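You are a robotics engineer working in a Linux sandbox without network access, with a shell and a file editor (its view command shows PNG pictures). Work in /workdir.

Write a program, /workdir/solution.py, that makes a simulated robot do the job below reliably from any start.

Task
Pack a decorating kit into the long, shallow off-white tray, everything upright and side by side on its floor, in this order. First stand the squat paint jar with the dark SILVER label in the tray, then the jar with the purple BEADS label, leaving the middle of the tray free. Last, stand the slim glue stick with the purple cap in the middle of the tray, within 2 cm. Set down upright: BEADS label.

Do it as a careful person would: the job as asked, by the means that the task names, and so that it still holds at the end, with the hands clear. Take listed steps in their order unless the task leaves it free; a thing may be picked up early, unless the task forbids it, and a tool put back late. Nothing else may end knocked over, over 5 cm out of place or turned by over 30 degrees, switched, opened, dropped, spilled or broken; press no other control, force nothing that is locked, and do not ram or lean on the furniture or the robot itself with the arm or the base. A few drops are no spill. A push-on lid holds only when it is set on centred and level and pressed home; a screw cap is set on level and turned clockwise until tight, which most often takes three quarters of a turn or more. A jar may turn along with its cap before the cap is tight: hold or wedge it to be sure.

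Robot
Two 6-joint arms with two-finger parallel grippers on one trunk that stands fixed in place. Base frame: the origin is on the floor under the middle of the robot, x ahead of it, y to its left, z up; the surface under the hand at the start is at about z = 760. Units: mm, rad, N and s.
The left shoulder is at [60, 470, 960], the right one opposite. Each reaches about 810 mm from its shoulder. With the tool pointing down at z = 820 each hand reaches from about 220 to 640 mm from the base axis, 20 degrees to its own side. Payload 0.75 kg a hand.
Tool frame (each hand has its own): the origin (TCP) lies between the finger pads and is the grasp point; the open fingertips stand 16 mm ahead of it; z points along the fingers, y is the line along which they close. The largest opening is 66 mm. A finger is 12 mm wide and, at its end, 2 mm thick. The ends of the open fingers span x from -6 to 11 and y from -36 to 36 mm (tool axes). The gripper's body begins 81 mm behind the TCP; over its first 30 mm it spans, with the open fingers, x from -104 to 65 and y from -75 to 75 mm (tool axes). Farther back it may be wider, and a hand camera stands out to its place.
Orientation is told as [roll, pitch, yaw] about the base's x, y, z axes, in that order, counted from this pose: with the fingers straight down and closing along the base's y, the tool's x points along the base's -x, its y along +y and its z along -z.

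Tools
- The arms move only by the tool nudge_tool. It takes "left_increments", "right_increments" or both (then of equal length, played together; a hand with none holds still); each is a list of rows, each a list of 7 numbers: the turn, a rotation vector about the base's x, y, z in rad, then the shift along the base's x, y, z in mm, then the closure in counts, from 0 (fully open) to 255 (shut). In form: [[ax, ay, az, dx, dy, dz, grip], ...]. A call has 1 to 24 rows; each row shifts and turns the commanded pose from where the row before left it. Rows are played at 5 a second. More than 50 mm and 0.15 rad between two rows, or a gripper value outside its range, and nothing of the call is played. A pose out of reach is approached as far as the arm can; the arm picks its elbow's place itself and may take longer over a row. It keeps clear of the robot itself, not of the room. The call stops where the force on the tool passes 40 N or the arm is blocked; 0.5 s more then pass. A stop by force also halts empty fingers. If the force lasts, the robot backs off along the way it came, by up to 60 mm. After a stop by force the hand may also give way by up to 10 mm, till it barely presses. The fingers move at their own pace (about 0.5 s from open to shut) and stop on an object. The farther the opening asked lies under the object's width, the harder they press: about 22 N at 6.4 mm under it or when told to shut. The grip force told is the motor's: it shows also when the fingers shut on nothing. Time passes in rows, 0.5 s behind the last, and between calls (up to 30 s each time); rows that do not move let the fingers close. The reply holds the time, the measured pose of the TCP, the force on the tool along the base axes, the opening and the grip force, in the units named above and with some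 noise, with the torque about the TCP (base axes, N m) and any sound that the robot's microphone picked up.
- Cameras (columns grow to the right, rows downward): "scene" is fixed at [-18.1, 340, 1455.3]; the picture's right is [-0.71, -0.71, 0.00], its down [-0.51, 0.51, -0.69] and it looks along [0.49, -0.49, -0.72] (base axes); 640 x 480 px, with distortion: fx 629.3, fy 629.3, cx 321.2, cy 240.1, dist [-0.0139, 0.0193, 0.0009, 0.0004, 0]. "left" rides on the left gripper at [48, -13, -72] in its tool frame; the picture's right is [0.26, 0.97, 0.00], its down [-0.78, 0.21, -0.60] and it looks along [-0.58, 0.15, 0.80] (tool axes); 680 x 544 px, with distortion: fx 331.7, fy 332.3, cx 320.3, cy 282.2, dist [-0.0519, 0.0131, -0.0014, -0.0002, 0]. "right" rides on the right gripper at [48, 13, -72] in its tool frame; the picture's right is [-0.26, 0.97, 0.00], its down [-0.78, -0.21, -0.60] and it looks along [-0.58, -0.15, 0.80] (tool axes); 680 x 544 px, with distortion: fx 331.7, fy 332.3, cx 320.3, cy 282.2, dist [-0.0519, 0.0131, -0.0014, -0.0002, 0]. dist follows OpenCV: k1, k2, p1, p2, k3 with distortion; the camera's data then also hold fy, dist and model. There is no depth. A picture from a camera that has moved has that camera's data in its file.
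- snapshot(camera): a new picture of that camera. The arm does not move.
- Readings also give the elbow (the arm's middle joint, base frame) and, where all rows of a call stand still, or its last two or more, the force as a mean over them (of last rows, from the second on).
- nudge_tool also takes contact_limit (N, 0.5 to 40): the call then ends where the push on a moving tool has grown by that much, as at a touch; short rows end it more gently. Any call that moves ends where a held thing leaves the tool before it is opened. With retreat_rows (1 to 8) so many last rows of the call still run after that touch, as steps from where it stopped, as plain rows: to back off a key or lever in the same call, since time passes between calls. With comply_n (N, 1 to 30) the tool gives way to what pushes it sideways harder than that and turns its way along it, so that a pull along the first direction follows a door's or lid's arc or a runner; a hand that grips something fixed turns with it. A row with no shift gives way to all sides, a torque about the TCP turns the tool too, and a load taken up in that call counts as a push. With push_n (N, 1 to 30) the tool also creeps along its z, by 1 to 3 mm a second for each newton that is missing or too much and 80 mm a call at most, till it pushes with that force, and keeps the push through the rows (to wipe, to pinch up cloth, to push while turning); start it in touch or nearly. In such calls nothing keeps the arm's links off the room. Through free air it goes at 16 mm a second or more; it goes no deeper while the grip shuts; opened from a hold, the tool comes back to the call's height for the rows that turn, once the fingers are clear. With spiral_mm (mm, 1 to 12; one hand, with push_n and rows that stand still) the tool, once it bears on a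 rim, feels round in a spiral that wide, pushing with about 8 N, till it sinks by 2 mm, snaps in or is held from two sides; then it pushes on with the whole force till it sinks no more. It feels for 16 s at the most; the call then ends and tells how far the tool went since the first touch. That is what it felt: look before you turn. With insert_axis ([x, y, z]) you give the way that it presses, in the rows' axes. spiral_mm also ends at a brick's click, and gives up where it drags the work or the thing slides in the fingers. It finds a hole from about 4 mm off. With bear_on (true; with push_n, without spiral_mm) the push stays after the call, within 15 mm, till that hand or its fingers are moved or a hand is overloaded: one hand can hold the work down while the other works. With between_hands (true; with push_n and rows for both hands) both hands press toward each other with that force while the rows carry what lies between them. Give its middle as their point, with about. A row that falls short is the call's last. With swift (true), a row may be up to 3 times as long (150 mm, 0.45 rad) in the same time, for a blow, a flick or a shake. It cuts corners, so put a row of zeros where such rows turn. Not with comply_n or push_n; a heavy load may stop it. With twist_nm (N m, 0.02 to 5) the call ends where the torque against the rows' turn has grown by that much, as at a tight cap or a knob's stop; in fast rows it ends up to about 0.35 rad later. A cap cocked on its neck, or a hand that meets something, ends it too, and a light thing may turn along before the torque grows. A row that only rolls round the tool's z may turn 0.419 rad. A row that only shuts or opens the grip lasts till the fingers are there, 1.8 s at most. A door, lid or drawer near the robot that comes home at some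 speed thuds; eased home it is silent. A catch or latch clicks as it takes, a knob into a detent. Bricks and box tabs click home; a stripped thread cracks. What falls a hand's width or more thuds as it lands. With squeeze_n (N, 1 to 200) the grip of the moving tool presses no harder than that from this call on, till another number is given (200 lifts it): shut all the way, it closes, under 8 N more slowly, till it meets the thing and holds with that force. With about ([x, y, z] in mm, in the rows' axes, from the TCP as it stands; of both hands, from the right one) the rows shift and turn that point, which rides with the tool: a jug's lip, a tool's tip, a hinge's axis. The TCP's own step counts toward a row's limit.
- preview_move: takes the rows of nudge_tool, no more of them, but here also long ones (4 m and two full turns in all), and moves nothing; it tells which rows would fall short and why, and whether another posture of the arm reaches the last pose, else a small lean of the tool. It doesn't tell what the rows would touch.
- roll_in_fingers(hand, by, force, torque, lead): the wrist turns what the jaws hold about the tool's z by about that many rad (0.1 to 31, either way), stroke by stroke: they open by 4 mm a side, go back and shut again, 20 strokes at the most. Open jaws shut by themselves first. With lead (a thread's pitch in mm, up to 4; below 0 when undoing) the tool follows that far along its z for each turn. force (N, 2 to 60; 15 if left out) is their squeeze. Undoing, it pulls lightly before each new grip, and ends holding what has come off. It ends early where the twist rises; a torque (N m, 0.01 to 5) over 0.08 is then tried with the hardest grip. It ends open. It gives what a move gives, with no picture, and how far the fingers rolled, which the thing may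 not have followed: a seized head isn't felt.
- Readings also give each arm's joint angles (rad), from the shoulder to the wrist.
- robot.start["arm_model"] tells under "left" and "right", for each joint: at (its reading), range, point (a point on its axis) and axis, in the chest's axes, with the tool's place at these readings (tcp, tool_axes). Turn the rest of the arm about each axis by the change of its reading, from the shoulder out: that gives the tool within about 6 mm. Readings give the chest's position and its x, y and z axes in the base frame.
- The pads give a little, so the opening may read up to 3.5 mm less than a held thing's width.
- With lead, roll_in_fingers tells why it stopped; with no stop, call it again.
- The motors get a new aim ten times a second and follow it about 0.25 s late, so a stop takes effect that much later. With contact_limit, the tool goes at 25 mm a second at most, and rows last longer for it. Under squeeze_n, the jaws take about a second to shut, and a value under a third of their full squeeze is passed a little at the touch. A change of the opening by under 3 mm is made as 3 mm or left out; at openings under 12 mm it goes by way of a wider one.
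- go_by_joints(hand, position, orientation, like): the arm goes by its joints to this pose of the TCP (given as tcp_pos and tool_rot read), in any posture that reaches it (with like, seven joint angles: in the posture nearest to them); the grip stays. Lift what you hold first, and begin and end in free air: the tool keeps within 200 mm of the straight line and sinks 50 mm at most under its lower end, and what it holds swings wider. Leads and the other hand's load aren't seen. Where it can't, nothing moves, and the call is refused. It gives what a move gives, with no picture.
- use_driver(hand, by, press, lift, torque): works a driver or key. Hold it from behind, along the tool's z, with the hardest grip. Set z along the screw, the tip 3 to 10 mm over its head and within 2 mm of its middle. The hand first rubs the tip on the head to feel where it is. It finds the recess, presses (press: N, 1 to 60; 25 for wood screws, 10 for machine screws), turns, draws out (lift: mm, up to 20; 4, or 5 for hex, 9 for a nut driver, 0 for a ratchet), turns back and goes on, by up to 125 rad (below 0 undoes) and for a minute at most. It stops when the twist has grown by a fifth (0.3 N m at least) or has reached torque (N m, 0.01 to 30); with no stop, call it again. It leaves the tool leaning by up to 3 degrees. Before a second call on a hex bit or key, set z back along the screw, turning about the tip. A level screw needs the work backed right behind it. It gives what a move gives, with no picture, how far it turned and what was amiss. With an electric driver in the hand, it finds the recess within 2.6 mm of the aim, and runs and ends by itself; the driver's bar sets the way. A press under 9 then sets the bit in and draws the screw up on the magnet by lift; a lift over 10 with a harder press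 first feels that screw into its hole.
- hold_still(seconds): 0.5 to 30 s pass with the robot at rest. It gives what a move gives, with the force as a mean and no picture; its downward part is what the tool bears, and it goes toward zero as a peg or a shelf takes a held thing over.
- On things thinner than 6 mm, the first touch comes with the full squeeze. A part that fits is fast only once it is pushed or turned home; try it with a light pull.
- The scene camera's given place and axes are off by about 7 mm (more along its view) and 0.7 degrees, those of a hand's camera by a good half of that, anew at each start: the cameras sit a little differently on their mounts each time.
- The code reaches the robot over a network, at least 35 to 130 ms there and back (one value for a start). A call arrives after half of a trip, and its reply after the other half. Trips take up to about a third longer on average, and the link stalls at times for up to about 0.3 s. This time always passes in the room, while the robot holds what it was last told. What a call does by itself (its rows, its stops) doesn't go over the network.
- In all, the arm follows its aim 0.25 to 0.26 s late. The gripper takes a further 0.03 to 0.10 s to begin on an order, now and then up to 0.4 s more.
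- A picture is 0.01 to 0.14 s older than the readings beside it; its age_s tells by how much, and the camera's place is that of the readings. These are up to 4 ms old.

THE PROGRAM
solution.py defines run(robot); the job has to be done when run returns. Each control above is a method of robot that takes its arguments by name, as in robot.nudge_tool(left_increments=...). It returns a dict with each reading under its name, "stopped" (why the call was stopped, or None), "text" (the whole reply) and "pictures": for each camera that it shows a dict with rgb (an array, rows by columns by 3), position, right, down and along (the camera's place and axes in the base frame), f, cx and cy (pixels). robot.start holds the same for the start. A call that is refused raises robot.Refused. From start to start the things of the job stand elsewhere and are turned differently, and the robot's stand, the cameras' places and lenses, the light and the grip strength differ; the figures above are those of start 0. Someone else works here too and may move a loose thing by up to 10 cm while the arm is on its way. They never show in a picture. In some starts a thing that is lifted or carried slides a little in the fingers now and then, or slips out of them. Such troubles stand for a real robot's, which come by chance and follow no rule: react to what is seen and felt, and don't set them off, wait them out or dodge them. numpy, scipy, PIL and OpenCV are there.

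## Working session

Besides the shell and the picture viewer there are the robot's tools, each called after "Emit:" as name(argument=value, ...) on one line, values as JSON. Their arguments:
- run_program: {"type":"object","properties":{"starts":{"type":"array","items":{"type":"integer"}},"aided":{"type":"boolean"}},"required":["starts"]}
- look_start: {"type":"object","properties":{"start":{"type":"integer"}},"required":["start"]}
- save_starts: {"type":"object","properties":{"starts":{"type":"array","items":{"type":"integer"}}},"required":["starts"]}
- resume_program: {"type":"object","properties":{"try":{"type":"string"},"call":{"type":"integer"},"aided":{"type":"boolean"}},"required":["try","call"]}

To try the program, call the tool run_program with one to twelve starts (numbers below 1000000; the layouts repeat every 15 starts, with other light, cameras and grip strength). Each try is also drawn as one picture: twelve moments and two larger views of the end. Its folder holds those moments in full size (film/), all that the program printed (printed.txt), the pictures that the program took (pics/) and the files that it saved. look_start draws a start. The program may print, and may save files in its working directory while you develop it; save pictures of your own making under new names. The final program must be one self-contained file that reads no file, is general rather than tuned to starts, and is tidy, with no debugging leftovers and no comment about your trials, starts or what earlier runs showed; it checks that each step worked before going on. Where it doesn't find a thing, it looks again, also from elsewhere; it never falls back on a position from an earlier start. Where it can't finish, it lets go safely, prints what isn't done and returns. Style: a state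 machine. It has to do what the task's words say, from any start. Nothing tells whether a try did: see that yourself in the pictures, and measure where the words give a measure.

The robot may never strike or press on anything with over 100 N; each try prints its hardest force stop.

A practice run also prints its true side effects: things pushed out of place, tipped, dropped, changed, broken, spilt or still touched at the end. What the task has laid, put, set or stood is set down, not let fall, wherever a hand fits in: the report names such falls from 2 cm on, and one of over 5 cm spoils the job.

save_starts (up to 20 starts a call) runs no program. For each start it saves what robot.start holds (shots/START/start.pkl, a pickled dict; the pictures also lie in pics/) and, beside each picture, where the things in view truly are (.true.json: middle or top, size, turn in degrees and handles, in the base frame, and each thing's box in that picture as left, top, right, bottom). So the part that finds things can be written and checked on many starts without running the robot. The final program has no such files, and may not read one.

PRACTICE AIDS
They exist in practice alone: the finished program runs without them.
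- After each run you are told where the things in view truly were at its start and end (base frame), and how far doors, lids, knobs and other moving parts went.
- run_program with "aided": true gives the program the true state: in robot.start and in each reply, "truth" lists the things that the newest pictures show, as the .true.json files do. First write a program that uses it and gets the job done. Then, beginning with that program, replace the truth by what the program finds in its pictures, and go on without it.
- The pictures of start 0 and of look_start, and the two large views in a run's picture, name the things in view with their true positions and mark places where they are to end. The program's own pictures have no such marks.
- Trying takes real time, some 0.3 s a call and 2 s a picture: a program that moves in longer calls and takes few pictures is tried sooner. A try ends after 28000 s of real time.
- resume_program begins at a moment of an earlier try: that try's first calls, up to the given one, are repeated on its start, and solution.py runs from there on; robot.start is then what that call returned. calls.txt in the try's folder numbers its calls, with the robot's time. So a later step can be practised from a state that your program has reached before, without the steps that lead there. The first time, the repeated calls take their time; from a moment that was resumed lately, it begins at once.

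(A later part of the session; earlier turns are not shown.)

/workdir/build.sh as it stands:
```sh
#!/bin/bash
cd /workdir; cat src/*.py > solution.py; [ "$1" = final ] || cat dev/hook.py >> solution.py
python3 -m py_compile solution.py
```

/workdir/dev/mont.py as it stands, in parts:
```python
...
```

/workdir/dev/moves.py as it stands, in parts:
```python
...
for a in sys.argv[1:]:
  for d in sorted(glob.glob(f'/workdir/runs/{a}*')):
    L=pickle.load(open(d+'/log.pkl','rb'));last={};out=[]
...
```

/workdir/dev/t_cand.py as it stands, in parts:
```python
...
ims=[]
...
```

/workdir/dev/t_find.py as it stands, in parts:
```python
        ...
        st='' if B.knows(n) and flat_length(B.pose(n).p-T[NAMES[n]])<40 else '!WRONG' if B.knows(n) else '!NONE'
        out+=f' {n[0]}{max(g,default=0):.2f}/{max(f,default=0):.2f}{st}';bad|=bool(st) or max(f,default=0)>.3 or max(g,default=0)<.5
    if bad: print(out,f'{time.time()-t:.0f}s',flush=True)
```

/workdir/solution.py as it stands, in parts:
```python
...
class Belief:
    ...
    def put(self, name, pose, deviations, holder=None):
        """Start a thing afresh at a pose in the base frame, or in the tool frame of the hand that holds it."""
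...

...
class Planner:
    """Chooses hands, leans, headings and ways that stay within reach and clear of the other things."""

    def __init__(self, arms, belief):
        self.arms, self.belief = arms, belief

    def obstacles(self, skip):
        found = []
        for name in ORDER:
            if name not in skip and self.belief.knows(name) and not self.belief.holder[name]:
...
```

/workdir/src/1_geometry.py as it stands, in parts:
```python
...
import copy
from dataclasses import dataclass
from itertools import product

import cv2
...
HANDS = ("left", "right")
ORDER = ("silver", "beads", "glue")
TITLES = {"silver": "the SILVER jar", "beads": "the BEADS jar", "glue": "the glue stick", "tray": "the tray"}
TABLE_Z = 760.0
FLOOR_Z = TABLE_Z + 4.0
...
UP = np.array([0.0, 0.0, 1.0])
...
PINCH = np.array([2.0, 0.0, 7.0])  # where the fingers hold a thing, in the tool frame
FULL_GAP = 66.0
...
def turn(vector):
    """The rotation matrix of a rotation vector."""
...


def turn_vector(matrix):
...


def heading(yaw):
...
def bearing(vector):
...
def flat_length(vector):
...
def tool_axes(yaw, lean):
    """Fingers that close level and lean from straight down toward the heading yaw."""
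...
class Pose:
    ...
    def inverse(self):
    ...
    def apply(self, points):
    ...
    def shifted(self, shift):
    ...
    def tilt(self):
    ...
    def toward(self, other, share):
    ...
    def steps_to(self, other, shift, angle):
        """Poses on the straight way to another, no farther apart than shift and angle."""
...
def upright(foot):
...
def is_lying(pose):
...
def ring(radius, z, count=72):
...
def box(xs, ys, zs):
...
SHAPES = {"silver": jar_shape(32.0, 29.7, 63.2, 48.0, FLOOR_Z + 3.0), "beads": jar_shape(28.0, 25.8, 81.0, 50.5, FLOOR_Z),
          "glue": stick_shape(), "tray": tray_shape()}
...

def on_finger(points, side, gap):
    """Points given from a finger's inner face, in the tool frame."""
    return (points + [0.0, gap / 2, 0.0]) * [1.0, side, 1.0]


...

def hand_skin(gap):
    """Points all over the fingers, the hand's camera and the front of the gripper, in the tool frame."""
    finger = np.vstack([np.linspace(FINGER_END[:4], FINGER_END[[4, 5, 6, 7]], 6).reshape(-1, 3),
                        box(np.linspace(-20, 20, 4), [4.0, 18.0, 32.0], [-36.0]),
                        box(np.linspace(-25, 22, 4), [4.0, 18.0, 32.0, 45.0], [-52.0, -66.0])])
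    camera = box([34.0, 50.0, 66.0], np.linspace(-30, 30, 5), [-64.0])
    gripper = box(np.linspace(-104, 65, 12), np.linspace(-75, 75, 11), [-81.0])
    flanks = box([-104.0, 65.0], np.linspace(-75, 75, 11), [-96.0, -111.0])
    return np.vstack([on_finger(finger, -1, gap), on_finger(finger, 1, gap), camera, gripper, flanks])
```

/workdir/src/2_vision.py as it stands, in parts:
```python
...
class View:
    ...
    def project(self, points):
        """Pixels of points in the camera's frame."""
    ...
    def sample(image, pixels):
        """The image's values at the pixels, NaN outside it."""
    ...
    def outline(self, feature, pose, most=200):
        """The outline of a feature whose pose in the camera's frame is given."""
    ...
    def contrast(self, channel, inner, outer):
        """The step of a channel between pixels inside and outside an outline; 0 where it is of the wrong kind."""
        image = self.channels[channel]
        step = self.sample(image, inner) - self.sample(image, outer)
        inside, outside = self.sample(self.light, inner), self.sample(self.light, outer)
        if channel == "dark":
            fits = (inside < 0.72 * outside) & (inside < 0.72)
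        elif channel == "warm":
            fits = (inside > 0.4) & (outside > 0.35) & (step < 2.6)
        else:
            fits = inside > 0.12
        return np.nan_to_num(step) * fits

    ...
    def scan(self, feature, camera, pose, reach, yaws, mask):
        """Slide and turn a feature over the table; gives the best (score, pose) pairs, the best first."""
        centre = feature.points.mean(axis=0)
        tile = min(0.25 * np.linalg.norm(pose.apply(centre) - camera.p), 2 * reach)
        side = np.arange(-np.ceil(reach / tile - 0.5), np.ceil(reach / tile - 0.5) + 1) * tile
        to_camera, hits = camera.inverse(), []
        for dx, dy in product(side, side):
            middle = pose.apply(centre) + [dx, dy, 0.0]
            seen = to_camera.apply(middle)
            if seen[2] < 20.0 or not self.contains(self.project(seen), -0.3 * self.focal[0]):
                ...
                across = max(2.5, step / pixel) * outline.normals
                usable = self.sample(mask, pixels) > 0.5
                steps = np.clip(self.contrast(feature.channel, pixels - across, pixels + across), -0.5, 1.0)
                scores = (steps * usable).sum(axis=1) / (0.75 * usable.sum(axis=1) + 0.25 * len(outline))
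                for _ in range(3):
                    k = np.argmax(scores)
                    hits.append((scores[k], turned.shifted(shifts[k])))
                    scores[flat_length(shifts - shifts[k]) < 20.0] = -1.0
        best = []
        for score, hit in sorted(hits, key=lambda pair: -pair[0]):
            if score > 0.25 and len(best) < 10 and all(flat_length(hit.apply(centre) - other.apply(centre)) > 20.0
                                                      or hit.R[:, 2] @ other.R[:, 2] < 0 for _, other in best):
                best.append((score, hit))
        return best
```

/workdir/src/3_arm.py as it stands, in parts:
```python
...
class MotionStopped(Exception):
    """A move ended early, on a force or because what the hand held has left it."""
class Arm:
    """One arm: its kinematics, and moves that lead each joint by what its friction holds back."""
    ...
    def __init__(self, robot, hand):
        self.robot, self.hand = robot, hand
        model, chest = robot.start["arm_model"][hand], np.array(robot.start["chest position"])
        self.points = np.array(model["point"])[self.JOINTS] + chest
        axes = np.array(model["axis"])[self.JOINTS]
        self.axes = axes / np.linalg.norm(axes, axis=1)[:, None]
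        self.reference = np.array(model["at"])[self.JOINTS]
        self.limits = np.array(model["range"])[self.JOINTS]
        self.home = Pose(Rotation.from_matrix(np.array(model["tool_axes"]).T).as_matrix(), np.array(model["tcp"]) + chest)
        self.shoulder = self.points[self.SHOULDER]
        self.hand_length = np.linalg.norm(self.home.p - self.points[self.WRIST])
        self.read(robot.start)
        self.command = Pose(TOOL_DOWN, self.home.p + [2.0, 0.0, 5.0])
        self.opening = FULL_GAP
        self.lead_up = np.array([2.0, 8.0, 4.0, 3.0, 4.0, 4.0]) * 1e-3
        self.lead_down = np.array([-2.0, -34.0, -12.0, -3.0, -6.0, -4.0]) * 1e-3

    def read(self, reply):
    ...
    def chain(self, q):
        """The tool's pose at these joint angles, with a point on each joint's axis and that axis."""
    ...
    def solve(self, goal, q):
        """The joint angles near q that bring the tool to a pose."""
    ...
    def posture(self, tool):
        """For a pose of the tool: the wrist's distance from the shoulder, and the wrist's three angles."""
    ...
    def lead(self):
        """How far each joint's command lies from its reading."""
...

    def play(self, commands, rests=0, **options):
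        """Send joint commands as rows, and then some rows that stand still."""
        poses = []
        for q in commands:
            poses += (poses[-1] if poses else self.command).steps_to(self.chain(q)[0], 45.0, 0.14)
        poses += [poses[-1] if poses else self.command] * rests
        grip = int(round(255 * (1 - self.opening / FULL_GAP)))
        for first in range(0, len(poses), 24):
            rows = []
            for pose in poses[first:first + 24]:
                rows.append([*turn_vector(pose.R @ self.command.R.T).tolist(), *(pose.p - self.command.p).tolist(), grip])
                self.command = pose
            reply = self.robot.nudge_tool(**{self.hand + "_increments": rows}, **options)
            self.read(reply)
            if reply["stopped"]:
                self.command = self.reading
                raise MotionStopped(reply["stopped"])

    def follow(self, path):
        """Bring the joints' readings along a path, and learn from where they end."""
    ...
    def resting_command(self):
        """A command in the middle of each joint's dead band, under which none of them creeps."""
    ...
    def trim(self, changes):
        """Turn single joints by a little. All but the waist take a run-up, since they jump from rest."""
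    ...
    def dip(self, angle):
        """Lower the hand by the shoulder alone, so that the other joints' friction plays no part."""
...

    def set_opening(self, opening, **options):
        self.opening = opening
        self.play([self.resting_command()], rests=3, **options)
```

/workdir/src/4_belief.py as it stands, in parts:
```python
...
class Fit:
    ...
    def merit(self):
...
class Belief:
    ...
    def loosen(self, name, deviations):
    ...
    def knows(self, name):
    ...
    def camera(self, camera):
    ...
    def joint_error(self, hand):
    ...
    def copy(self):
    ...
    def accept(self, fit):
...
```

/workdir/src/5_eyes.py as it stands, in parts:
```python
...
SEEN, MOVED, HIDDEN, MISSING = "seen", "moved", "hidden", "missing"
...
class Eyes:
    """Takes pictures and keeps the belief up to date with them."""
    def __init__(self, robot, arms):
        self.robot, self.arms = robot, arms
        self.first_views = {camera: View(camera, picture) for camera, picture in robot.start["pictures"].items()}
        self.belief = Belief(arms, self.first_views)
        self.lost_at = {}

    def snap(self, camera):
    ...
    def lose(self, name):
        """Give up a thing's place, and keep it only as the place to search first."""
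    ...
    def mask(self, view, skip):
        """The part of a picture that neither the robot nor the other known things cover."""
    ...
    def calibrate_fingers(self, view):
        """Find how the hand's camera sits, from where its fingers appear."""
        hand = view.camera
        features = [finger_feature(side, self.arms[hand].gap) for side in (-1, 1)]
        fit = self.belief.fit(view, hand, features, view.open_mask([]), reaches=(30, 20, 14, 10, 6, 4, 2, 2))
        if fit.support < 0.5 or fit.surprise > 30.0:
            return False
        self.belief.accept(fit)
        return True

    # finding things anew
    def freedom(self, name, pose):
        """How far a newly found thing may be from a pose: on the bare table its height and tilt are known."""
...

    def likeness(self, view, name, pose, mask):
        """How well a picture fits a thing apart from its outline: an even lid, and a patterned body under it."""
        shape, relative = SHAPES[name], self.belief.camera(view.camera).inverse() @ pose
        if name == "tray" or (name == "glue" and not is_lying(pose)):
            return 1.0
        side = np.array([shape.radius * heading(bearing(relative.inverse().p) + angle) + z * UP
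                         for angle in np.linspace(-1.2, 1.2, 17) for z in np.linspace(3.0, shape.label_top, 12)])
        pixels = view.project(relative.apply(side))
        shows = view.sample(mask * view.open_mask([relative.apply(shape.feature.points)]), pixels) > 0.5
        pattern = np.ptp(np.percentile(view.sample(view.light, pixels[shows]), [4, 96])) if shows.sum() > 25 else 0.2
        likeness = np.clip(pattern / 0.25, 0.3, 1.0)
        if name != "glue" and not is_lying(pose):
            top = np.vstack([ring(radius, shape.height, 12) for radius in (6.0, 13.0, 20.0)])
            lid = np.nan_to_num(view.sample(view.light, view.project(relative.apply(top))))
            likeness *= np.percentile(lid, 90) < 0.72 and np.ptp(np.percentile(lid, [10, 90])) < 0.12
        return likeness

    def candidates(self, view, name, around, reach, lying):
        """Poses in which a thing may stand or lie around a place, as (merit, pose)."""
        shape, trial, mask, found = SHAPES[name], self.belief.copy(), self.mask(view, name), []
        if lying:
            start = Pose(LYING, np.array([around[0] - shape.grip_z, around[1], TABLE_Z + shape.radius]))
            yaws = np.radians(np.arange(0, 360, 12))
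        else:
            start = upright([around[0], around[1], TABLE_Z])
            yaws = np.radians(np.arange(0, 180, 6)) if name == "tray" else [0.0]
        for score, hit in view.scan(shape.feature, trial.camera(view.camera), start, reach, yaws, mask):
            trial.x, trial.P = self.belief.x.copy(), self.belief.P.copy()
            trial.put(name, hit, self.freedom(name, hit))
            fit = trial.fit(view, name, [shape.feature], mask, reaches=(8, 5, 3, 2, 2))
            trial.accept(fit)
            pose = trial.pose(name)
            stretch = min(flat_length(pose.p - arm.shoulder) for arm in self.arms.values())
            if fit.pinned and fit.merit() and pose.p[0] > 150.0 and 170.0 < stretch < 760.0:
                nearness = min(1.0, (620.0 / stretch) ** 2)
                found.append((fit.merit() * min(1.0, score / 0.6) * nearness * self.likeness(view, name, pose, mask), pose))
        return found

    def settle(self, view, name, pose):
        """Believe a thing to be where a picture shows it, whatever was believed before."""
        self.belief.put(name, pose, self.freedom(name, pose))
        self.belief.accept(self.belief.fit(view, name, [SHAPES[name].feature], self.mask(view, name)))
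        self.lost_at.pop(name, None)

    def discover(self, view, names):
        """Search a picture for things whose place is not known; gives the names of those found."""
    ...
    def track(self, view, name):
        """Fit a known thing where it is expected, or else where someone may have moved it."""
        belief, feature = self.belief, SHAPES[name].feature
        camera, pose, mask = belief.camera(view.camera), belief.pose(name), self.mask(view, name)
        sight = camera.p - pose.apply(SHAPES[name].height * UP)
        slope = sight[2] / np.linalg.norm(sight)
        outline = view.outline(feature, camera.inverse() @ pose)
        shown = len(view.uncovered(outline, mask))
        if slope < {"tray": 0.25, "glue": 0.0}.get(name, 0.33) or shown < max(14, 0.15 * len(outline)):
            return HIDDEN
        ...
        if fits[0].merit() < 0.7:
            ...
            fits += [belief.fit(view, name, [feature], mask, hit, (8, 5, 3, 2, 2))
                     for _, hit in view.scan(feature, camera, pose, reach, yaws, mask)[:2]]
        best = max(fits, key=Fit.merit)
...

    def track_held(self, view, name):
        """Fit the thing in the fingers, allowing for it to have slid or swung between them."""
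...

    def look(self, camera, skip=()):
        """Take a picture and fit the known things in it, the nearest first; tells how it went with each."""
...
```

```bash
cd /workdir && python3 - <<'E'
p='src/2_vision.py';s=open(p).read()
a=s.index('        best = []\n        for score, hit in sorted(hits')
s=s[:a]+'''        given = []
        for score, hit in sorted(hits, key=lambda pair: -pair[0]):
            if score > 0.25 and all(flat_length(hit.apply(centre) - other.apply(centre)) > 20.0
                                    or hit.R[:, 2] @ other.R[:, 2] < 0 for other in given):
                given.append(hit)
                yield score, hit
'''
s=s.replace("gives the best (score, pose) pairs, the best first.","yields distinct (score, pose) pairs, the best first.")
s=s.replace('''            fits = (inside < 0.72 * outside) & (inside < 0.72)
''','''            step = step / np.clip(outside, 0.6, 1.0)
            fits = (inside < 0.72 * outside) & (inside < 0.72)
''')
open(p,'w').write(s)
p='src/1_geometry.py';s=open(p).read()
s=s.replace("from itertools import product","from itertools import islice, product")
open(p,'w').write(s)
p='src/5_eyes.py';s=open(p).read()
a=s.index('        for score, hit in view.scan(shape.feature');b=s.index('    def settle(')
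s=s[:a]+'''        hits = view.scan(shape.feature, trial.camera(view.camera), start, reach, yaws, mask)
        for score, hit in islice((pair for pair in hits if self.nearness(pair[1].p)), 6):
            trial.x, trial.P = self.belief.x.copy(), self.belief.P.copy()
            trial.put(name, hit, self.freedom(name, hit))
            fit = trial.fit(view, name, [shape.feature], mask, reaches=(8, 5, 3, 2, 2))
            if fit.pinned and fit.merit():
                trial.accept(fit)
                pose = trial.pose(name)
                weight = min(1.0, score / 0.6) * self.nearness(pose.p) * self.likeness(view, name, pose, mask)
                found.append((fit.merit() * weight, pose))
        return found

'''+s[b:]
s=s.replace('''    def likeness(''','''    def nearness(self, place):
        """1 where the hands work with ease, falling to 0 where they cannot reach."""
        stretch = min(flat_length(place - arm.shoulder) for arm in self.arms.values())
        return min(1.0, (620.0 / stretch) ** 2) if place[0] > 150.0 and 170.0 < stretch < 760.0 else 0.0

    def likeness(''')
s=s.replace("for _, hit in view.scan(feature, camera, pose, reach, yaws, mask)[:2]]","for _, hit in islice(view.scan(feature, camera, pose, reach, yaws, mask), 2)]")
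open(p,'w').write(s)
E
sed -i 's/max(f,default=0)>.3 or max(g,default=0)<.5/max(f,default=0)>.47 or max(g,default=0)<.5/' dev/t_find.py
export OMP_NUM_THREADS=1 OPENBLAS_NUM_THREADS=1; (python3 dev/t_find.py $(seq 0 29) > /tmp/a.txt 2>&1 & python3 dev/t_find.py $(seq 30 59) > /tmp/b.txt 2>&1; wait); cat /tmp/a.txt /tmp/b.txt
```

```text
2:  s0.88/0.00 b0.94/0.22 g0.92/0.33 t0.42/0.29 8s
12:  s0.99/0.33 b0.99/0.45 g0.84/0.00 t0.49/0.16 4s
15:  s0.97/0.00 b0.98/0.47 g0.84/0.00 t0.84/0.00 7s
22:  s0.00/0.00!NONE b0.98/0.29 g0.75/0.00 t0.68/0.00 7s
23:  s0.95/0.00 b0.98/0.42 g0.78/0.31 t0.39/0.00 5s
25:  s0.91/0.00 b0.97/0.48 g0.62/0.00 t0.60/0.26 5s
30:  s0.63/0.00 b0.00/0.60!NONE g0.50/0.00 t0.61/0.17 8s
39:  s0.98/0.00 b0.98/0.41 g0.93/0.00 t0.45/0.29 7s
42:  s0.97/0.00 b0.99/0.44 g0.90/0.00 t0.42/0.00 6s
44:  s0.98/0.61 b0.80/0.36 g0.86/0.00 t0.67/0.00 7s
50:  s0.95/0.87 b0.98/0.35 g0.52/0.00!NONE t0.72/0.46 7s
```

```bash
cd /workdir && python3 dev/t_cand.py 50:silver 44:silver
```

```text
50:silver [(0.95, array([429., 185.])), (0.87, array([ 431., -134.])), (0.0, array([ 722., -146.]))]
44:silver [(0.98, array([433., 196.])), (0.61, array([444., -92.]))]
```

View /workdir/m.png

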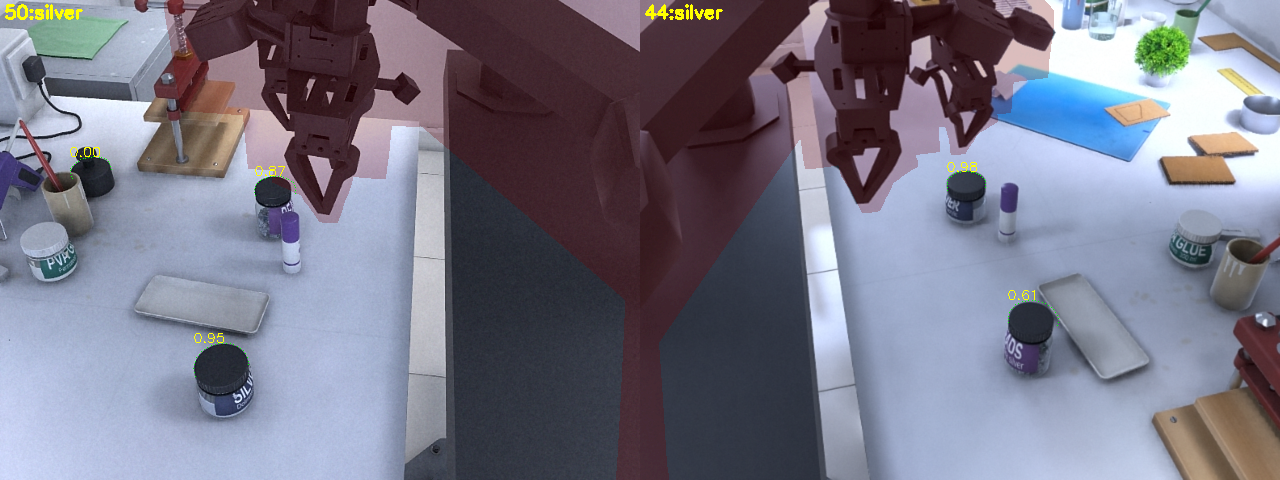

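```bash
cd /workdir && cat > src/6_plan.py <<'E'


# ---------------------------------------------------------------- planning

LEANS = np.radians([0, 8, 15, 20, 25, 30, 35, 40, 45, 50, 55, 60, 66, 72])
SWINGS = np.radians([0, -15, 15, -30, 30, -45, 45, -65, 65])
ALL_SWINGS = np.radians(np.arange(-180, 180, 20))
TRAVEL_Z = 930.0
LOOKOUT_Z = 990.0
CARRY_HEIGHT = 32.0
STAND_OFF = 100.0


@dataclass
class Leg:
    """One pick and set-down. The fingers keep their lean to the thing, and head as given at the two places."""
    cost: float = np.inf
    hand: str = ""
    lean: float = 0.0
    pick_yaw: float = 0.0
    place_yaw: float = 0.0
    spot: np.ndarray = None  # a place on the table; none for the thing's seat in the tray


def grip_pose(name, thing, yaw, lean):
    """The tool's pose when it holds a thing by its lid or cap, with the fingertips clear of the table."""
    axes = tool_axes(yaw, lean)
    tool = thing @ Pose(axes, SHAPES[name].grip_z * UP - axes @ PINCH)
    return tool.shifted(max(0.0, TABLE_Z + 16.0 - tool.apply(PINCH)[2]) * UP)


def drawn_back(tool, distance):
    return tool.shifted(-distance * tool.R[:, 2])


def opening_for(name, spare):
    return min(FULL_GAP, SHAPES[name].grip_width + spare)


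def as_obstacle(name, pose):
    """An upright cylinder round a thing, as (middle, radius, top)."""
    body = pose.apply(SHAPES[name].body)
    middle = (body.min(axis=0) + body.max(axis=0)) / 2
    return middle, flat_length(body - middle).max(), body[:, 2].max()


def clearance(points, obstacles):
    """The least distance of points from upright cylinders."""
    least = np.inf
    for middle, radius, top in obstacles:
        aside, above = flat_length(points - middle) - radius, points[:, 2] - top
        distance = np.where((aside > 0) & (above > 0), np.hypot(aside, above), np.maximum(aside, above))
        least = min(least, distance.min())
    return least


class Planner:
    """Chooses hands, leans, headings and ways that stay within reach and clear of the other things."""

    def __init__(self, arms, belief):
        self.arms, self.belief = arms, belief
        self.silver_side = heading(0.0)  # points from the middle of the tray toward the end for the SILVER jar
        self.first_places = {}

    def obstacles(self, skip):
        return [as_obstacle(name, self.belief.pose(name)) for name in ORDER if name != skip and self.belief.knows(name)]

    def seat(self, name):
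        """Where a thing's foot is to stand in the tray: the stick goes halfway between the jars."""
        tray, shape = self.belief.pose("tray"), SHAPES[name]
        axis = tray.R[:, 0] * (1.0 if tray.R[:, 0] @ self.silver_side > 0 else -1.0)
        along = shape.seat if name == "silver" else -shape.seat
        if name == "glue" and self.belief.knows("silver") and self.belief.knows("beads"):
            jars = sum((self.belief.pose(jar).p - tray.p) @ axis for jar in ("silver", "beads"))
            along = np.clip((jars - SHAPES["silver"].radius + SHAPES["beads"].radius) / 2, -7.0, 7.0)
        return tray.p + along * axis + (shape.seat_z - TABLE_Z) * UP

    def strain(self, hand, tool):
        """How awkward a pose is for an arm; infinite where it is out of reach or the gripper meets the table."""
        stretch, roll, bend, spin = self.arms[hand].posture(tool)
        if not (215.0 < stretch < 592.0 and 0.2 < bend < 2.05 and abs(roll) < 1.9 and abs(spin) < 2.7) \
                or tool.apply(GRIPPER_BODY)[:, 2].min() < TABLE_Z + 12.0:
            return np.inf
        return (max(0.0, stretch - 555.0) / 20) ** 2 + (max(0.0, 0.55 - bend) / 0.15) ** 2

    def grips(self, hand, name, thing, lean, yaws, gap, obstacles):
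        """The feasible ones of some (cost, yaw) grips on a thing, as (cost, yaw, tool), the best first."""
        skin, found = hand_skin(gap), []
        for cost, yaw in yaws:
            tool = grip_pose(name, thing, yaw, lean)
            cost += max(self.strain(hand, pose) for pose in (tool, drawn_back(tool, STAND_OFF)))
            if cost < np.inf:
                room = min(clearance(drawn_back(tool, back).apply(skin), obstacles) for back in (0.0, 25.0, 60.0, STAND_OFF))
                if room > 1.0:
                    found.append((cost + (max(0.0, 20.0 - room) / 7) ** 2, yaw, tool))
        return sorted(found, key=lambda grip: grip[0])

    def arrival(self, hand, name, lean, start, foot, obstacles, righting):
        """(cost, yaw) of the best way to stand a held thing at a place, coming from a pose of the tool."""
        if clearance(foot[None], obstacles) < SHAPES[name].radius:
            return np.inf, 0.0
        outward = bearing(foot - self.arms[hand].shoulder) + np.pi * (lean < 0)
        yaws = [(swing ** 2 / 2, outward + swing) for swing in ALL_SWINGS] if righting \
            else [(3.0 * abs(swing), outward + swing) for swing in SWINGS]
        for cost, yaw, tool in self.grips(hand, name, upright(foot), lean, yaws, opening_for(name, 10.0), obstacles):
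            if all(self.strain(hand, pose.shifted(CARRY_HEIGHT * UP)) < np.inf for pose in start.steps_to(tool, 80.0, 0.2)):
                return cost, yaw
        return np.inf, 0.0

    def leg(self, name, thing, foot, obstacles, favoured_swing=0.0):
        """The best leg from a thing's pose to standing at a place. A lying thing is taken from the side of its top."""
        best, lying = Leg(), is_lying(thing)
        leans = [sign * lean for lean in LEANS[LEANS > 0.5] for sign in (1, -1)] if lying else LEANS
        for hand, lean in product(HANDS, leans):
            if lying:
                cost, yaws = ((abs(lean) - 0.9) / 0.4) ** 2, [(0.0, np.pi * (lean < 0))]
            else:
                outward = bearing(thing.p - self.arms[hand].shoulder)
                cost, yaws = ((lean - 0.2) / 0.3) ** 2, [(3.0 * abs(swing - favoured_swing), outward + swing) for swing in SWINGS]
            picks = self.grips(hand, name, thing, lean, yaws, opening_for(name, 16.0), obstacles) if cost < best.cost else []
            if picks and cost + picks[0][0] < best.cost:
                pick_cost, pick_yaw, tool = picks[0]
                place_cost, place_yaw = self.arrival(hand, name, lean, tool, foot, obstacles, lying)
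                if cost + pick_cost + place_cost < best.cost:
                    best = Leg(cost + pick_cost + place_cost, hand, lean, pick_yaw, place_yaw)
        return best

    def free_spots(self, name):
        """Places on the bare table between those where the kit was first found."""
        obstacles, spots = self.obstacles(name), []
        if self.belief.knows("tray"):
            obstacles += [(self.belief.pose("tray").apply(np.array([x, 0.0, 0.0])), 45.0, FLOOR_Z) for x in (-55, 0, 55)]
        for (a, b), share in product(combinations(self.first_places.values(), 2), (0.0, 1.0, 0.5, 0.25, 0.75)):
            spot = np.array([*(a + share * (b - a))[:2], TABLE_Z])
            if clearance(spot[None] - 100.0 * UP, obstacles) > SHAPES[name].radius + 25.0 \
                    and all(flat_length(spot - other) > 40.0 for other in spots):
                spots.append(spot)
        return spots

    def next_leg(self, name, favoured_swing):
        """Straight to the seat where that works; else by way of a spot on the table."""
        thing, seat, obstacles = self.belief.pose(name), self.seat(name), self.obstacles(name)
        best = Leg() if is_lying(thing) else self.leg(name, thing, seat, obstacles, favoured_swing)
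        if best.cost > 22.0:
            for spot in self.free_spots(name):
                first = self.leg(name, thing, spot, obstacles, favoured_swing)
                first.cost += 6.0 + flat_length(spot - thing.p) / 100
                if first.cost < best.cost:
                    first.cost += self.leg(name, upright(spot), seat, obstacles).cost
                    best = min(best, replace(first, spot=spot), key=lambda leg: leg.cost)
        return best

    def choose_ends(self):
        """Give the SILVER jar the end of the tray that makes the whole job easiest."""
        def total(side):
            self.silver_side, cost = side, 0.0
            poses = {name: self.belief.pose(name) for name in ORDER if self.belief.knows(name)}
            for name in [name for name in ("silver", "beads") if name in poses]:
                others = [as_obstacle(other, pose) for other, pose in poses.items() if other != name]
                cost += min(30.0, self.leg(name, poses[name], self.seat(name), others).cost)
                poses[name] = upright(self.seat(name))
            return cost
        axis = self.belief.pose("tray").R[:, 0]
        self.silver_side = min((axis, -axis), key=total)

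    def carry_way(self, hand, name, goal, gate):
        """Poses that take a held thing low over the table to its goal, or to beside it along the gate."""
        start = self.belief.pose(hand)
        held = start.inverse() @ self.belief.pose(name)
        body = np.vstack([ring(SHAPES[name].radius, z, 16) for z in np.linspace(0, SHAPES[name].height, 4)])
        skin, obstacles = np.vstack([hand_skin(self.arms[hand].gap), held.apply(body)]), self.obstacles(name)
        ends = [(pose.p, clearance(pose.apply(skin), obstacles)) for pose in (start, goal)]
        across = heading(bearing(goal.p - start.p) + np.pi / 2)
        best = (np.inf, [goal])
        for rise, bulge, side in product((0.0, 30.0, 60.0, 90.0), (0, -40, 40, -80, 80, -120, 120), (0, -65, 65)):
            cost = rise / 15 + abs(bulge) / 80 + abs(side) / 130
            if cost >= best[0]:
                continue
            end = goal.shifted(side * gate)
            first, last = start.shifted(rise * UP), end.shifted(rise * UP)
            way = [first, first.toward(last, 0.5).shifted(bulge * across), last, end]
            samples = [pose for a, b in zip([start] + way, way + [goal]) for pose in a.steps_to(b, 12.0, 0.2)]
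            lack = max(min(22.0, *(room + 0.15 * np.linalg.norm(pose.p - place) for place, room in ends))
                       - clearance(pose.apply(skin), obstacles) for pose in samples)
            cost += (max(0.0, lack) / 2.5) ** 2 + min(50.0, max(self.strain(hand, pose) for pose in way))
            if cost < best[0]:
                best = (cost, way)
        return best[1]

    def lookouts(self, places):
        """Hands and their poses that overlook some places: from straight on first, then from the sides."""
        for swing, place in product((0.0, 0.7, -0.7), places):
            for hand in sorted(HANDS, key=lambda hand: flat_length(place - self.arms[hand].shoulder)):
                yaw = bearing(place - self.arms[hand].shoulder) + swing
                for lean, back in ((0.15, 100.0), (0.45, 210.0), (0.0, 50.0)):
                    tool = Pose(tool_axes(yaw, lean), np.array([*(place - back * heading(yaw))[:2], LOOKOUT_Z]))
                    if self.strain(hand, tool) < 2.0 and flat_length(tool.p - self.arms[hand].shoulder) > 200.0:
                        yield hand, tool
                        break
E
cat > src/7_job.py <<'E'


# ---------------------------------------------------------------- the job

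MOST_STATES = 300
MOST_APPROACHES = 10  # for each thing
MOST_TRIES = 6  # to bring a held thing to its place
MOST_STOPS = 12


def other(hand):
    return HANDS[hand == HANDS[0]]


class Job:
    """The state machine. Each state is a method that returns the next state, or None at the end.

    survey -> search -> plan -> approach -> grasp -> lift -> carry -> hover -> lower -> release -> withdraw -> search
    and on to the next thing, till plan leads to inspect and finish. A step that fails leads back to search
    with an empty hand, or to carry or set_aside with a full one; a stopped move leads to recover.
    """

    def __init__(self, robot):
        self.robot = robot
        self.arms = {hand: Arm(robot, hand) for hand in HANDS}
        self.eyes = Eyes(robot, self.arms)
        self.belief = self.eyes.belief
        self.planner = Planner(self.arms, self.belief)
        self.name, self.leg, self.hand = ORDER[0], Leg(), HANDS[0]
        self.doubtful, self.parked = set(), set()
        self.approaches, self.failures = Counter(), Counter()
        self.tries = self.stops = self.inspections = 0

    def run(self):
        state = self.survey
        for _ in range(MOST_STATES):
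            try:
                state = state()
            except (MotionStopped, self.robot.Refused) as stop:
                print(f"A move ended early: {stop}")
                self.stops += 1
                state = self.recover if self.stops < MOST_STOPS else self.finish
            if state is None:
                return
        self.finish()

    # moves

    def move(self, hand, poses, step):
        """Take the tool through poses in rows of about this length, easing into the last one."""
        arm, error = self.arms[hand], self.belief.joint_error(hand)
        samples, q, path = [self.belief.pose(hand)], arm.q + error, []
        for pose in poses:
            if np.linalg.norm(pose.p - samples[-1].p) > 1.0 or pose is poses[-1]:
                samples += samples[-1].steps_to(pose, step, step / 220)
        if step > 10.0:
            samples[-1:] = [samples[-2].toward(samples[-1], share) for share in (0.6, 0.88, 1.0)]
        for pose in samples[1:]:
            q = arm.solve(pose, q)
            path.append(q - error)
        self.hand = hand
        self.parked.discard(hand)
        arm.follow(path)

    def travel(self, hand, goal):
        """Go up, across above all the things, and down."""
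        start = self.belief.pose(hand)
        level = max(TRAVEL_Z, min(start.p[2], goal.p[2]))
        self.move(hand, [pose.shifted(max(0.0, level - pose.p[2]) * UP) for pose in (start, goal)] + [goal], 30.0)

    def park(self, hand):
        if hand not in self.parked:
            arm = self.arms[hand]
            yaw = -0.15 * np.sign(arm.shoulder[1])
            self.travel(hand, Pose(tool_axes(yaw, 0.0), arm.shoulder + 250.0 * heading(yaw) + 60.0 * UP))
            self.parked.add(hand)

    def align(self, goal, point, axis, tolerance):
        """Trim waist and wrist till a point of the tool is at its goal, above all along a level axis."""
        arm, joints = self.arms[self.hand], [Arm.WAIST, Arm.WRIST]
        for _ in range(6):
            tool, points, axes = arm.chain(arm.q + self.belief.joint_error(self.hand))
            here = tool.apply(point)
            error = goal - here
            if abs(error @ axis) < tolerance and flat_length(error) < tolerance + 1.8:
                return
            effects = np.cross(axes[joints], here - points[joints])[:, :2].T
            changes = np.linalg.solve(effects.T @ effects + 2500.0 * np.eye(2), effects.T @ error[:2])
            changes = {joint: np.clip(change, -0.04, 0.04) for joint, change, effect in zip(joints, changes, effects.T)
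                       if abs(change) * np.linalg.norm(effect) > 0.45}
            if changes:
                arm.trim(changes)

    def raise_held(self, height):
        """Lift the held thing straight up till its lowest point is this high over the table."""
        lowest = self.belief.pose(self.name).apply(SHAPES[self.name].body)[:, 2].min()
        if lowest < TABLE_Z + height - 8.0:
            self.move(self.hand, [self.belief.pose(self.hand).shifted((TABLE_Z + height - lowest) * UP)], 9.0)

    # what is known

    def look(self, camera, skip=()):
        results = self.eyes.look(camera, self.doubtful, skip)
        self.doubtful -= {name for name, result in results.items() if result in (SEEN, MOVED)}
        return results

    def look_while_holding(self, skip=()):
        if not self.is_gripping():
            raise MotionStopped(f"{TITLES[self.name]} has left the fingers")
        return self.look(self.hand, skip)

    def is_gripping(self):
        arm = self.arms[self.hand]
        return arm.opening == 0.0 and -5.0 < arm.gap - SHAPES[self.name].grip_width < 3.0

    def is_held(self):
        return self.belief.knows(self.name) and self.belief.holder[self.name] is not None

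    def off_seat(self, name):
        """How far a thing's foot is from its seat: along the tray, across it and above."""
        return self.belief.pose("tray").R.T @ (self.belief.pose(name).p - self.planner.seat(name))

    def is_packed(self, name):
        if not (self.belief.knows(name) and self.belief.knows("tray")) or self.belief.holder[name]:
            return False
        leeway = [8.0, 10.0, 4.5] if name == "glue" else [6.5, 7.0, 4.5]
        return np.all(np.abs(self.off_seat(name)) < leeway) and self.belief.pose(name).tilt() < 0.17

    def grip(self):
        return grip_pose(self.name, self.belief.pose(self.name), self.leg.pick_yaw, self.leg.lean)

    def goal(self):
        return self.planner.seat(self.name) if self.leg.spot is None else self.leg.spot

    def holding_at(self, foot):
        """The tool's pose that holds the thing upright with its foot at a place."""
        held = self.belief.pose(self.hand).inverse() @ self.belief.pose(self.name)
        axes = tool_axes(self.leg.place_yaw, self.leg.lean)
        axes = turn(np.cross(axes @ held.R[:, 2], UP)) @ axes
        return Pose(axes, foot - axes @ held.p)

    def hover_pose(self):
        """The tool's pose from which the shoulder alone lowers the held thing onto its place."""
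        arm, entry = self.arms[self.hand], self.holding_at(self.goal() + 3.0 * UP)
        angle = (TABLE_Z + 22.0 - self.goal()[2] - 3.0) / flat_length(self.goal() - arm.shoulder)
        return arm.chain(arm.solve(entry, arm.q) - angle * np.eye(6)[Arm.SHOULDER])[0]

    def trouble_on_the_way(self):
        """Look with a full hand; gives the state that deals with what has changed, if anything has."""
        results = self.look_while_holding()
        if self.leg.spot is None and results["tray"] in (HIDDEN, MISSING):
            from_above = self.look("scene")["tray"]
            results["tray"] = results["tray"] if from_above == HIDDEN else from_above
        if self.leg.spot is None and MISSING in (results["tray"], results[self.name]):
            return self.set_aside
        return self.carry if MOVED in results.values() else None

    # states with an empty hand

    def survey(self):
        """Calibrate the hands' cameras and find the kit in the first picture."""
        for hand in HANDS:
            self.eyes.calibrate_fingers(self.eyes.first_views[hand])
        self.doubtful = set(SHAPES) - self.eyes.discover(self.eyes.first_views["scene"], SHAPES)
        return self.search

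    def search(self):
        """Look from one viewpoint after another till each doubtful thing has been seen."""
        if self.doubtful:
            for hand in (self.hand, other(self.hand)):
                self.park(hand)
            self.look("scene")
        known = [name for name in SHAPES if self.belief.knows(name)]
        places = [self.belief.pose(name).p for name in known if name in self.doubtful] + list(self.eyes.lost_at.values())
        if self.doubtful - set(known):
            places += [self.belief.pose(name).p for name in reversed(known)][:2]
            places += [arm.shoulder + 450.0 * heading(-0.5 * np.sign(arm.shoulder[1])) for arm in self.arms.values()]
        for hand, lookout in islice(self.planner.lookouts(places), 12):
            if self.doubtful:
                self.park(other(hand))
                self.arms[hand].opening = FULL_GAP
                self.travel(hand, lookout)
                self.look(hand)
        self.doubtful.clear()
        for name in SHAPES:
            if self.belief.knows(name):
                self.planner.first_places.setdefault(name, self.belief.pose(name).p)
        return self.plan

    def plan(self):
        """Take the first thing that isn't in its place, and choose how to move it."""
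        name = next((name for name in ORDER if not self.is_packed(name)), None)
        if name is None:
            return self.inspect
        self.name = name
        self.approaches[name] += 1
        if not (self.belief.knows(name) and self.belief.knows("tray")) or self.approaches[name] > MOST_APPROACHES:
            return self.finish
        if name == "silver" and not self.is_packed("beads"):
            self.planner.choose_ends()
        self.leg = self.planner.next_leg(name, (0.0, 0.5, -0.5)[self.failures[name] % 3])
        return self.approach if self.leg.cost < np.inf else self.finish

    def approach(self):
        """Come up to the thing along the fingers, with a look at each stop."""
        name, hand = self.name, self.leg.hand
        self.park(other(hand))
        self.arms[hand].opening = FULL_GAP
        self.travel(hand, drawn_back(self.grip(), STAND_OFF))
        self.doubtful.add(name)
        for distance in (60.0, 30.0, None):
            results = self.look(hand)
            if name in self.doubtful or results[name] == MISSING:
                self.failures[name] += 1
                return self.withdraw
            if MOVED in results.values():
                return self.plan
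            if distance:
                self.arms[hand].opening = opening_for(name, 16.0)
                self.move(hand, [drawn_back(self.grip(), distance)], 10.0)
        return self.grasp

    def grasp(self):
        """Bring the fingers round the lid or cap and shut them."""
        name, hand, shape = self.name, self.hand, SHAPES[self.name]
        arm, grip = self.arms[hand], self.grip()
        room = (arm.opening - shape.grip_width) / 2
        self.align(drawn_back(grip, 30.0).apply(PINCH), PINCH, grip.R[:, 1], 0.27 * room)
        self.move(hand, [grip], 7.0)
        if self.look(hand)[name] in (SEEN, HIDDEN):
            miss = self.belief.pose(hand).inverse().apply(self.grip().apply(PINCH)) - PINCH
            if np.all(np.abs(miss) < [5.5, room + 1.0, 5.0]):
                arm.set_opening(0.0)
        if not self.is_gripping():
            self.failures[name] += 1
            return self.withdraw
        held = self.belief.pose(hand).inverse() @ self.belief.pose(name)
        held.p[1] -= held.apply(shape.grip_z * UP)[1]
        self.belief.put(name, held, [1.5, 0.5, 1.5, 0.015, 0.02, 0.015], hand)
        self.tries = 0
        return self.lift

    def withdraw(self):
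        """Open the fingers, draw them back and look at what they leave."""
        arm = self.arms[self.hand]
        if arm.opening == 0.0:
            arm.set_opening(opening_for(self.name, 10.0))
        self.doubtful.add(self.name)
        start = self.belief.pose(self.hand)
        if start.p[2] < TRAVEL_Z:
            self.move(self.hand, [drawn_back(start, 40.0)], 8.0)
            arm.opening = FULL_GAP
            self.move(self.hand, [drawn_back(start, STAND_OFF)], 20.0)
        self.look(self.hand)
        return self.search

    # states with a full hand

    def lift(self):
        """Lift the thing a little, and see how it hangs and what stands round it."""
        self.look_while_holding()
        self.raise_held(CARRY_HEIGHT)
        self.look("scene")
        self.look_while_holding()
        return self.carry

    def carry(self):
        """Carry the thing to its place, turning it upright if it lay."""
        name, hand, leg = self.name, self.hand, self.leg
        self.tries += 1
        self.raise_held(CARRY_HEIGHT)
        cost, place_yaw = self.planner.arrival(hand, name, leg.lean, self.belief.pose(hand).shifted(-CARRY_HEIGHT * UP),
                                               self.goal(), self.planner.obstacles(name), leg.spot is not None)
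        if self.tries > MOST_TRIES or cost == np.inf:
            return self.set_aside
        leg.place_yaw = place_yaw
        above = np.array([*self.goal()[:2], FLOOR_Z + CARRY_HEIGHT])
        gate = self.belief.pose("tray").R[:, 1] if leg.spot is None else np.zeros(3)
        self.move(hand, self.planner.carry_way(hand, name, self.holding_at(above), gate), 20.0)
        trouble = self.trouble_on_the_way()
        if not trouble and flat_length(self.belief.pose(name).p - self.goal()) > 15.0:
            self.move(hand, [self.holding_at(np.array([*self.goal()[:2], above[2]]))], 9.0)
            trouble = self.trouble_on_the_way()
        return trouble or self.hover

    def hover(self):
        """Centre the thing just above the tray's rim."""
        name, hand = self.name, self.hand
        self.move(hand, [self.hover_pose()], 7.0)
        trouble = self.trouble_on_the_way()
        if trouble or self.leg.spot is not None:
            return trouble or self.lower
        foot = (self.belief.pose(hand).inverse() @ self.belief.pose(name)).p
        if flat_length(self.hover_pose().apply(foot) - self.belief.pose(name).p) > 9.0:
            return self.carry
        tolerance = {"silver": 0.8, "beads": 1.2, "glue": 2.0}[name]
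        self.align(self.hover_pose().apply(foot), foot, self.belief.pose("tray").R[:, 1], tolerance)
        return self.trouble_on_the_way() or self.lower

    def lower(self):
        """Lower the thing till it stands; where it is left too high or off its seat, it rests on the rim."""
        name, arm = self.name, self.arms[self.hand]
        for _ in range(2):
            foot = self.belief.pose(name).p
            arm.dip((foot[2] - self.goal()[2] + 3.5) / flat_length(foot - arm.shoulder))
            self.look_while_holding(skip=set(SHAPES) - {name})
            if self.belief.pose(name).p[2] < self.goal()[2] + 2.2:
                break
        if self.leg.spot is not None:
            return self.release
        seated = np.all(np.abs(self.off_seat(name)) < ([5.0, 7.0, 3.0] if name == "glue" else [4.0, 4.5, 3.0]))
        self.belief.loosen("tray", [2.0, 2.0, 0.0, 0.0, 0.0, 0.02])
        return self.release if seated else self.carry

    def release(self):
        """Let go of the thing where it stands."""
        name = self.name
        foot = self.belief.pose(name).p
        self.arms[self.hand].set_opening(opening_for(name, 10.0))
        if self.leg.spot is None:
            for packed in filter(self.is_packed, ORDER):
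                self.belief.loosen(packed, [1.5, 1.5, 0.3, 0.01, 0.01, 0.0])
            self.belief.put(name, upright([*foot[:2], self.goal()[2]]), [2.0, 2.0, 1.5, 0.04, 0.04, 0.0])
        else:
            self.belief.put(name, upright([*foot[:2], TABLE_Z]), [3.0, 3.0, 0.0, 0.0, 0.0, 0.0])
        return self.withdraw

    def set_aside(self):
        """The place can't be reached this way: stand the thing on the table, to begin afresh."""
        name, hand, foot = self.name, self.hand, self.belief.pose(self.name).p
        self.failures[name] += 1
        self.doubtful.add("tray")
        start, obstacles = self.belief.pose(hand).shifted(-CARRY_HEIGHT * UP), self.planner.obstacles(name)
        spots = [spot for spot in self.planner.free_spots(name)
                 if self.planner.arrival(hand, name, self.leg.lean, start, spot, obstacles, True)[0] < np.inf]
        if spots and self.tries <= MOST_TRIES + (self.leg.spot is None):
            self.leg.spot, self.tries = min(spots, key=lambda spot: flat_length(spot - foot)), MOST_TRIES - 2
            return self.carry
        return self.put_down

    def put_down(self):
        """Lower the thing straight down, as it is, and let go."""
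        arm, body = self.arms[self.hand], self.belief.pose(self.name).apply(SHAPES[self.name].body)
        self.move(self.hand, [self.belief.pose(self.hand).shifted((TABLE_Z - body[:, 2].min()) * UP)], 5.0)
        arm.set_opening(opening_for(self.name, 10.0))
        self.eyes.lose(self.name)
        return self.withdraw

    # states for either

    def recover(self):
        """After a stopped move: go on with what is still held, or else look for it."""
        self.doubtful.add("tray")
        if self.is_held() and self.is_gripping():
            self.look(self.hand)
            return self.carry
        if self.is_held():
            print(f"Lost hold of {TITLES[self.name]}; looking for it.")
            self.eyes.lose(self.name)
        return self.withdraw

    def inspect(self):
        """With the hands out of the way, see that everything still stands in the tray."""
        for hand in (self.hand, other(self.hand)):
            self.park(hand)
        self.doubtful = {name for name, result in self.look("scene").items() if result in (MISSING, MOVED)}
        self.inspections += 1
        return self.search if self.doubtful and self.inspections < 3 and self.inspections % 2 else self.finish

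    def finish(self):
        """Leave the hands empty and clear, and tell what is and isn't done."""
        steps = [self.put_down, self.withdraw] if self.is_held() and self.is_gripping() else []
        for step in steps + [partial(self.park, self.hand), partial(self.park, other(self.hand))]:
            with suppress(MotionStopped, self.robot.Refused):
                step()
        undone = [TITLES[name] for name in ORDER if not self.is_packed(name)]
        unseen = [TITLES[name] for name in SHAPES if not self.belief.knows(name)]
        if unseen:
            print(f"Not found: {', '.join(unseen)}.")
        print(f"Not done: {', '.join(undone)} not standing in place in the tray." if undone else "The kit is packed.")


def run(robot):
    Job(robot).run()
E
python3 - <<'E'
p='/workdir/src/1_geometry.py';s=open(p).read()
s=s.replace('''from dataclasses import dataclass
from itertools import islice, product
''','''from collections import Counter
from contextlib import suppress
from dataclasses import dataclass, replace
from functools import lru_cache, partial
from itertools import combinations, islice, product
''')
s=s.replace('''

def on_finger(''','''GRIPPER_BODY = box([-104.0, 65.0], [-75.0, 75.0], [-81.0, -111.0])


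def on_finger(''')
s=s.replace("def hand_skin(gap):","@lru_cache\ndef hand_skin(gap):")
open(p,'w').write(s)

p='/workdir/src/3_arm.py';s=open(p).read()
s=s.replace('''            rows = []
            for pose in poses[first:first + 24]:
                rows.append([*turn_vector(pose.R @ self.command.R.T).tolist(), *(pose.p - self.command.p).tolist(), grip])
                self.command = pose
            reply = self.robot.nudge_tool(**{self.hand + "_increments": rows}, **options)
            self.read(reply)
            if reply["stopped"]:
                self.command = self.reading
                raise MotionStopped(reply["stopped"])
''','''            chunk = poses[first:first + 24]
            rows = [[*turn_vector(b.R @ a.R.T).tolist(), *(b.p - a.p).tolist(), grip]
                    for a, b in zip([self.command] + chunk, chunk)]
            reply = self.robot.nudge_tool(**{self.hand + "_increments": rows})
            self.read(reply)
            self.command = self.reading if reply["stopped"] else chunk[-1]
            if reply["stopped"]:
                raise MotionStopped(reply["stopped"])
''')
s=s.replace("def play(self, commands, rests=0, **options):","def play(self, commands, rests):")
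s=s.replace('''    def set_opening(self, opening, **options):
        self.opening = opening
        self.play([self.resting_command()], rests=3, **options)''','''    def set_opening(self, opening):
        self.opening = opening
        self.play([self.resting_command()], rests=3)''')
s=s.replace("poses += [poses[-1] if poses else self.command] * rests","poses += [poses[-1]] * rests")
s=s.replace("        self.limits = np.array(model[\"range\"])[self.JOINTS]\n","")
open(p,'w').write(s)

p='/workdir/src/5_eyes.py';s=open(p).read()
a=s.index('    def look(self')
s=s[:a]+'''    def look(self, camera, doubtful, skip):
        """Take a picture and fit the things in it, the nearest first; tells how it went with each.

        A doubtful thing that a hand's camera misses is searched for anew.
        """
        view, belief = self.snap(camera), self.belief
        if camera in self.uncalibrated and camera not in belief.holder.values():
            self.calibrate_fingers(view)
        results = dict.fromkeys(SHAPES, HIDDEN)
        names = [name for name in SHAPES if belief.knows(name) and name not in skip]
        for name in sorted(names, key=lambda name: np.linalg.norm(belief.pose(name).p - belief.camera(camera).p)):
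            if belief.holder[name] == camera:
                results[name] = self.track_held(view, name)
            elif not belief.holder[name]:
                results[name] = self.track(view, name)
                if results[name] == MISSING and name in doubtful and camera in HANDS and not any(belief.holder.values()):
                    self.lose(name)
        unknown = [name for name in SHAPES if not belief.knows(name) and name not in skip]
        results.update(dict.fromkeys(self.discover(view, unknown), MOVED))
        return results
'''
s=s.replace("        self.lost_at = {}\n","        self.uncalibrated, self.lost_at = set(HANDS), {}\n")
s=s.replace('''        if fit.support < 0.5 or fit.surprise > 30.0:
            return False
        self.belief.accept(fit)
        return True
''','''        if fit.support > 0.5 and fit.surprise < 30.0:
            self.belief.accept(fit)
            self.uncalibrated.discard(hand)
''')
open(p,'w').write(s)
E
cat > dev/hook.py <<'E'


# ======== dev hook (not in the final file)
import pickle as _pk, time as _tm, traceback as _tb
_N=dict(silver='silver paint jar',beads='bead jar',glue='glue stick',tray='emblem tray')
_G=dict(job=None,truth=None,n=0,out=[],log=[],looks=[],fits={})
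np.set_printoptions(precision=1,suppress=True,linewidth=220)
def _p(*a): _G['out'].append(' '.join(str(x) for x in a))
def _truth(n):
    for t in _G['truth'] or []:
        if t['name']==_N[n] and 'centre' in t and 'foot_top_z' in t: return t
class _Rb:
    def __init__(s,r): s.r=r;s.start=r.start;s.Refused=r.Refused;_G['truth']=r.start.get('truth');_G['log'].append(('start',{},s.pack(r.start)))
    def pack(s,r):
        r=dict(r);r['pictures']={c:{**p,'rgb':cv2.imencode('.png',p['rgb'])[1]} for c,p in r.get('pictures',{}).items()};return r
    def __getattr__(s,k):
        def f(**kw):
            r=getattr(s.r,k)(**kw);_G['n']+=1;_G['log'].append((k,kw,s.pack(r)))
            if r.get('truth'): _G['truth']=r['truth']
            if r.get('stopped'): _p('   #%d STOPPED'%_G['n'],r['stopped'],'gaps',r['left_finger_gap'],r['right_finger_gap'])
            ex=[l for l in r['text'].split('\n') if k!='snapshot' and not l.startswith(('t:','left_','right_','chest','left joints','right joints','truth','stopped'))]
            if ex: _p('   #%d TEXT'%_G['n'],' / '.join(ex)[:300])
            return r
        return f
def _wrap(cls,name,after=None,before=None):
    o=getattr(cls,name)
    def f(s,*a,**k):
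        if before: before(s,*a,**k)
        r=o(s,*a,**k)
        if after: after(s,r,*a,**k)
        return r
    f.__name__=name;setattr(cls,name,f)
def _rel():
    j=_G['job'];B=j.belief;s=''
    if not B.knows(j.name): return s
    h=j.hand;P=B.pose(j.name);T=B.pose(h);ih=T.inverse().apply(P.apply(SHAPES[j.name].grip_z*UP))-PINCH
    s+=f' inhand{ih} gap{j.arms[h].gap}'
    if B.knows('tray'): s+=f" intray{B.pose('tray').inverse().apply(P.p)} tilt{np.degrees(P.tilt()):.1f}"
    return s
def _tru():
    j=_G['job'];s='';t,y=_truth(j.name),_truth('tray')
    if t and y:
        d=turn(-np.radians(y['yaw'])*UP)@(np.array(t['centre'])-y['centre'])
        if j.belief.knows('tray'): d=d*np.sign(j.belief.pose('tray').R[:,0]@heading(np.radians(y['yaw'])))
        s+=f" TRUE{d[:2]} z{t['foot_top_z'][0]-760:.0f} t{t['tilt']} tray{y['centre'][:2]},{y['yaw']:.0f},t{y['tilt']}"
    elif t: s+=f" TRUEat{t['centre']} t{t['tilt']}"
    return s
def _overlay(view,eyes,res):
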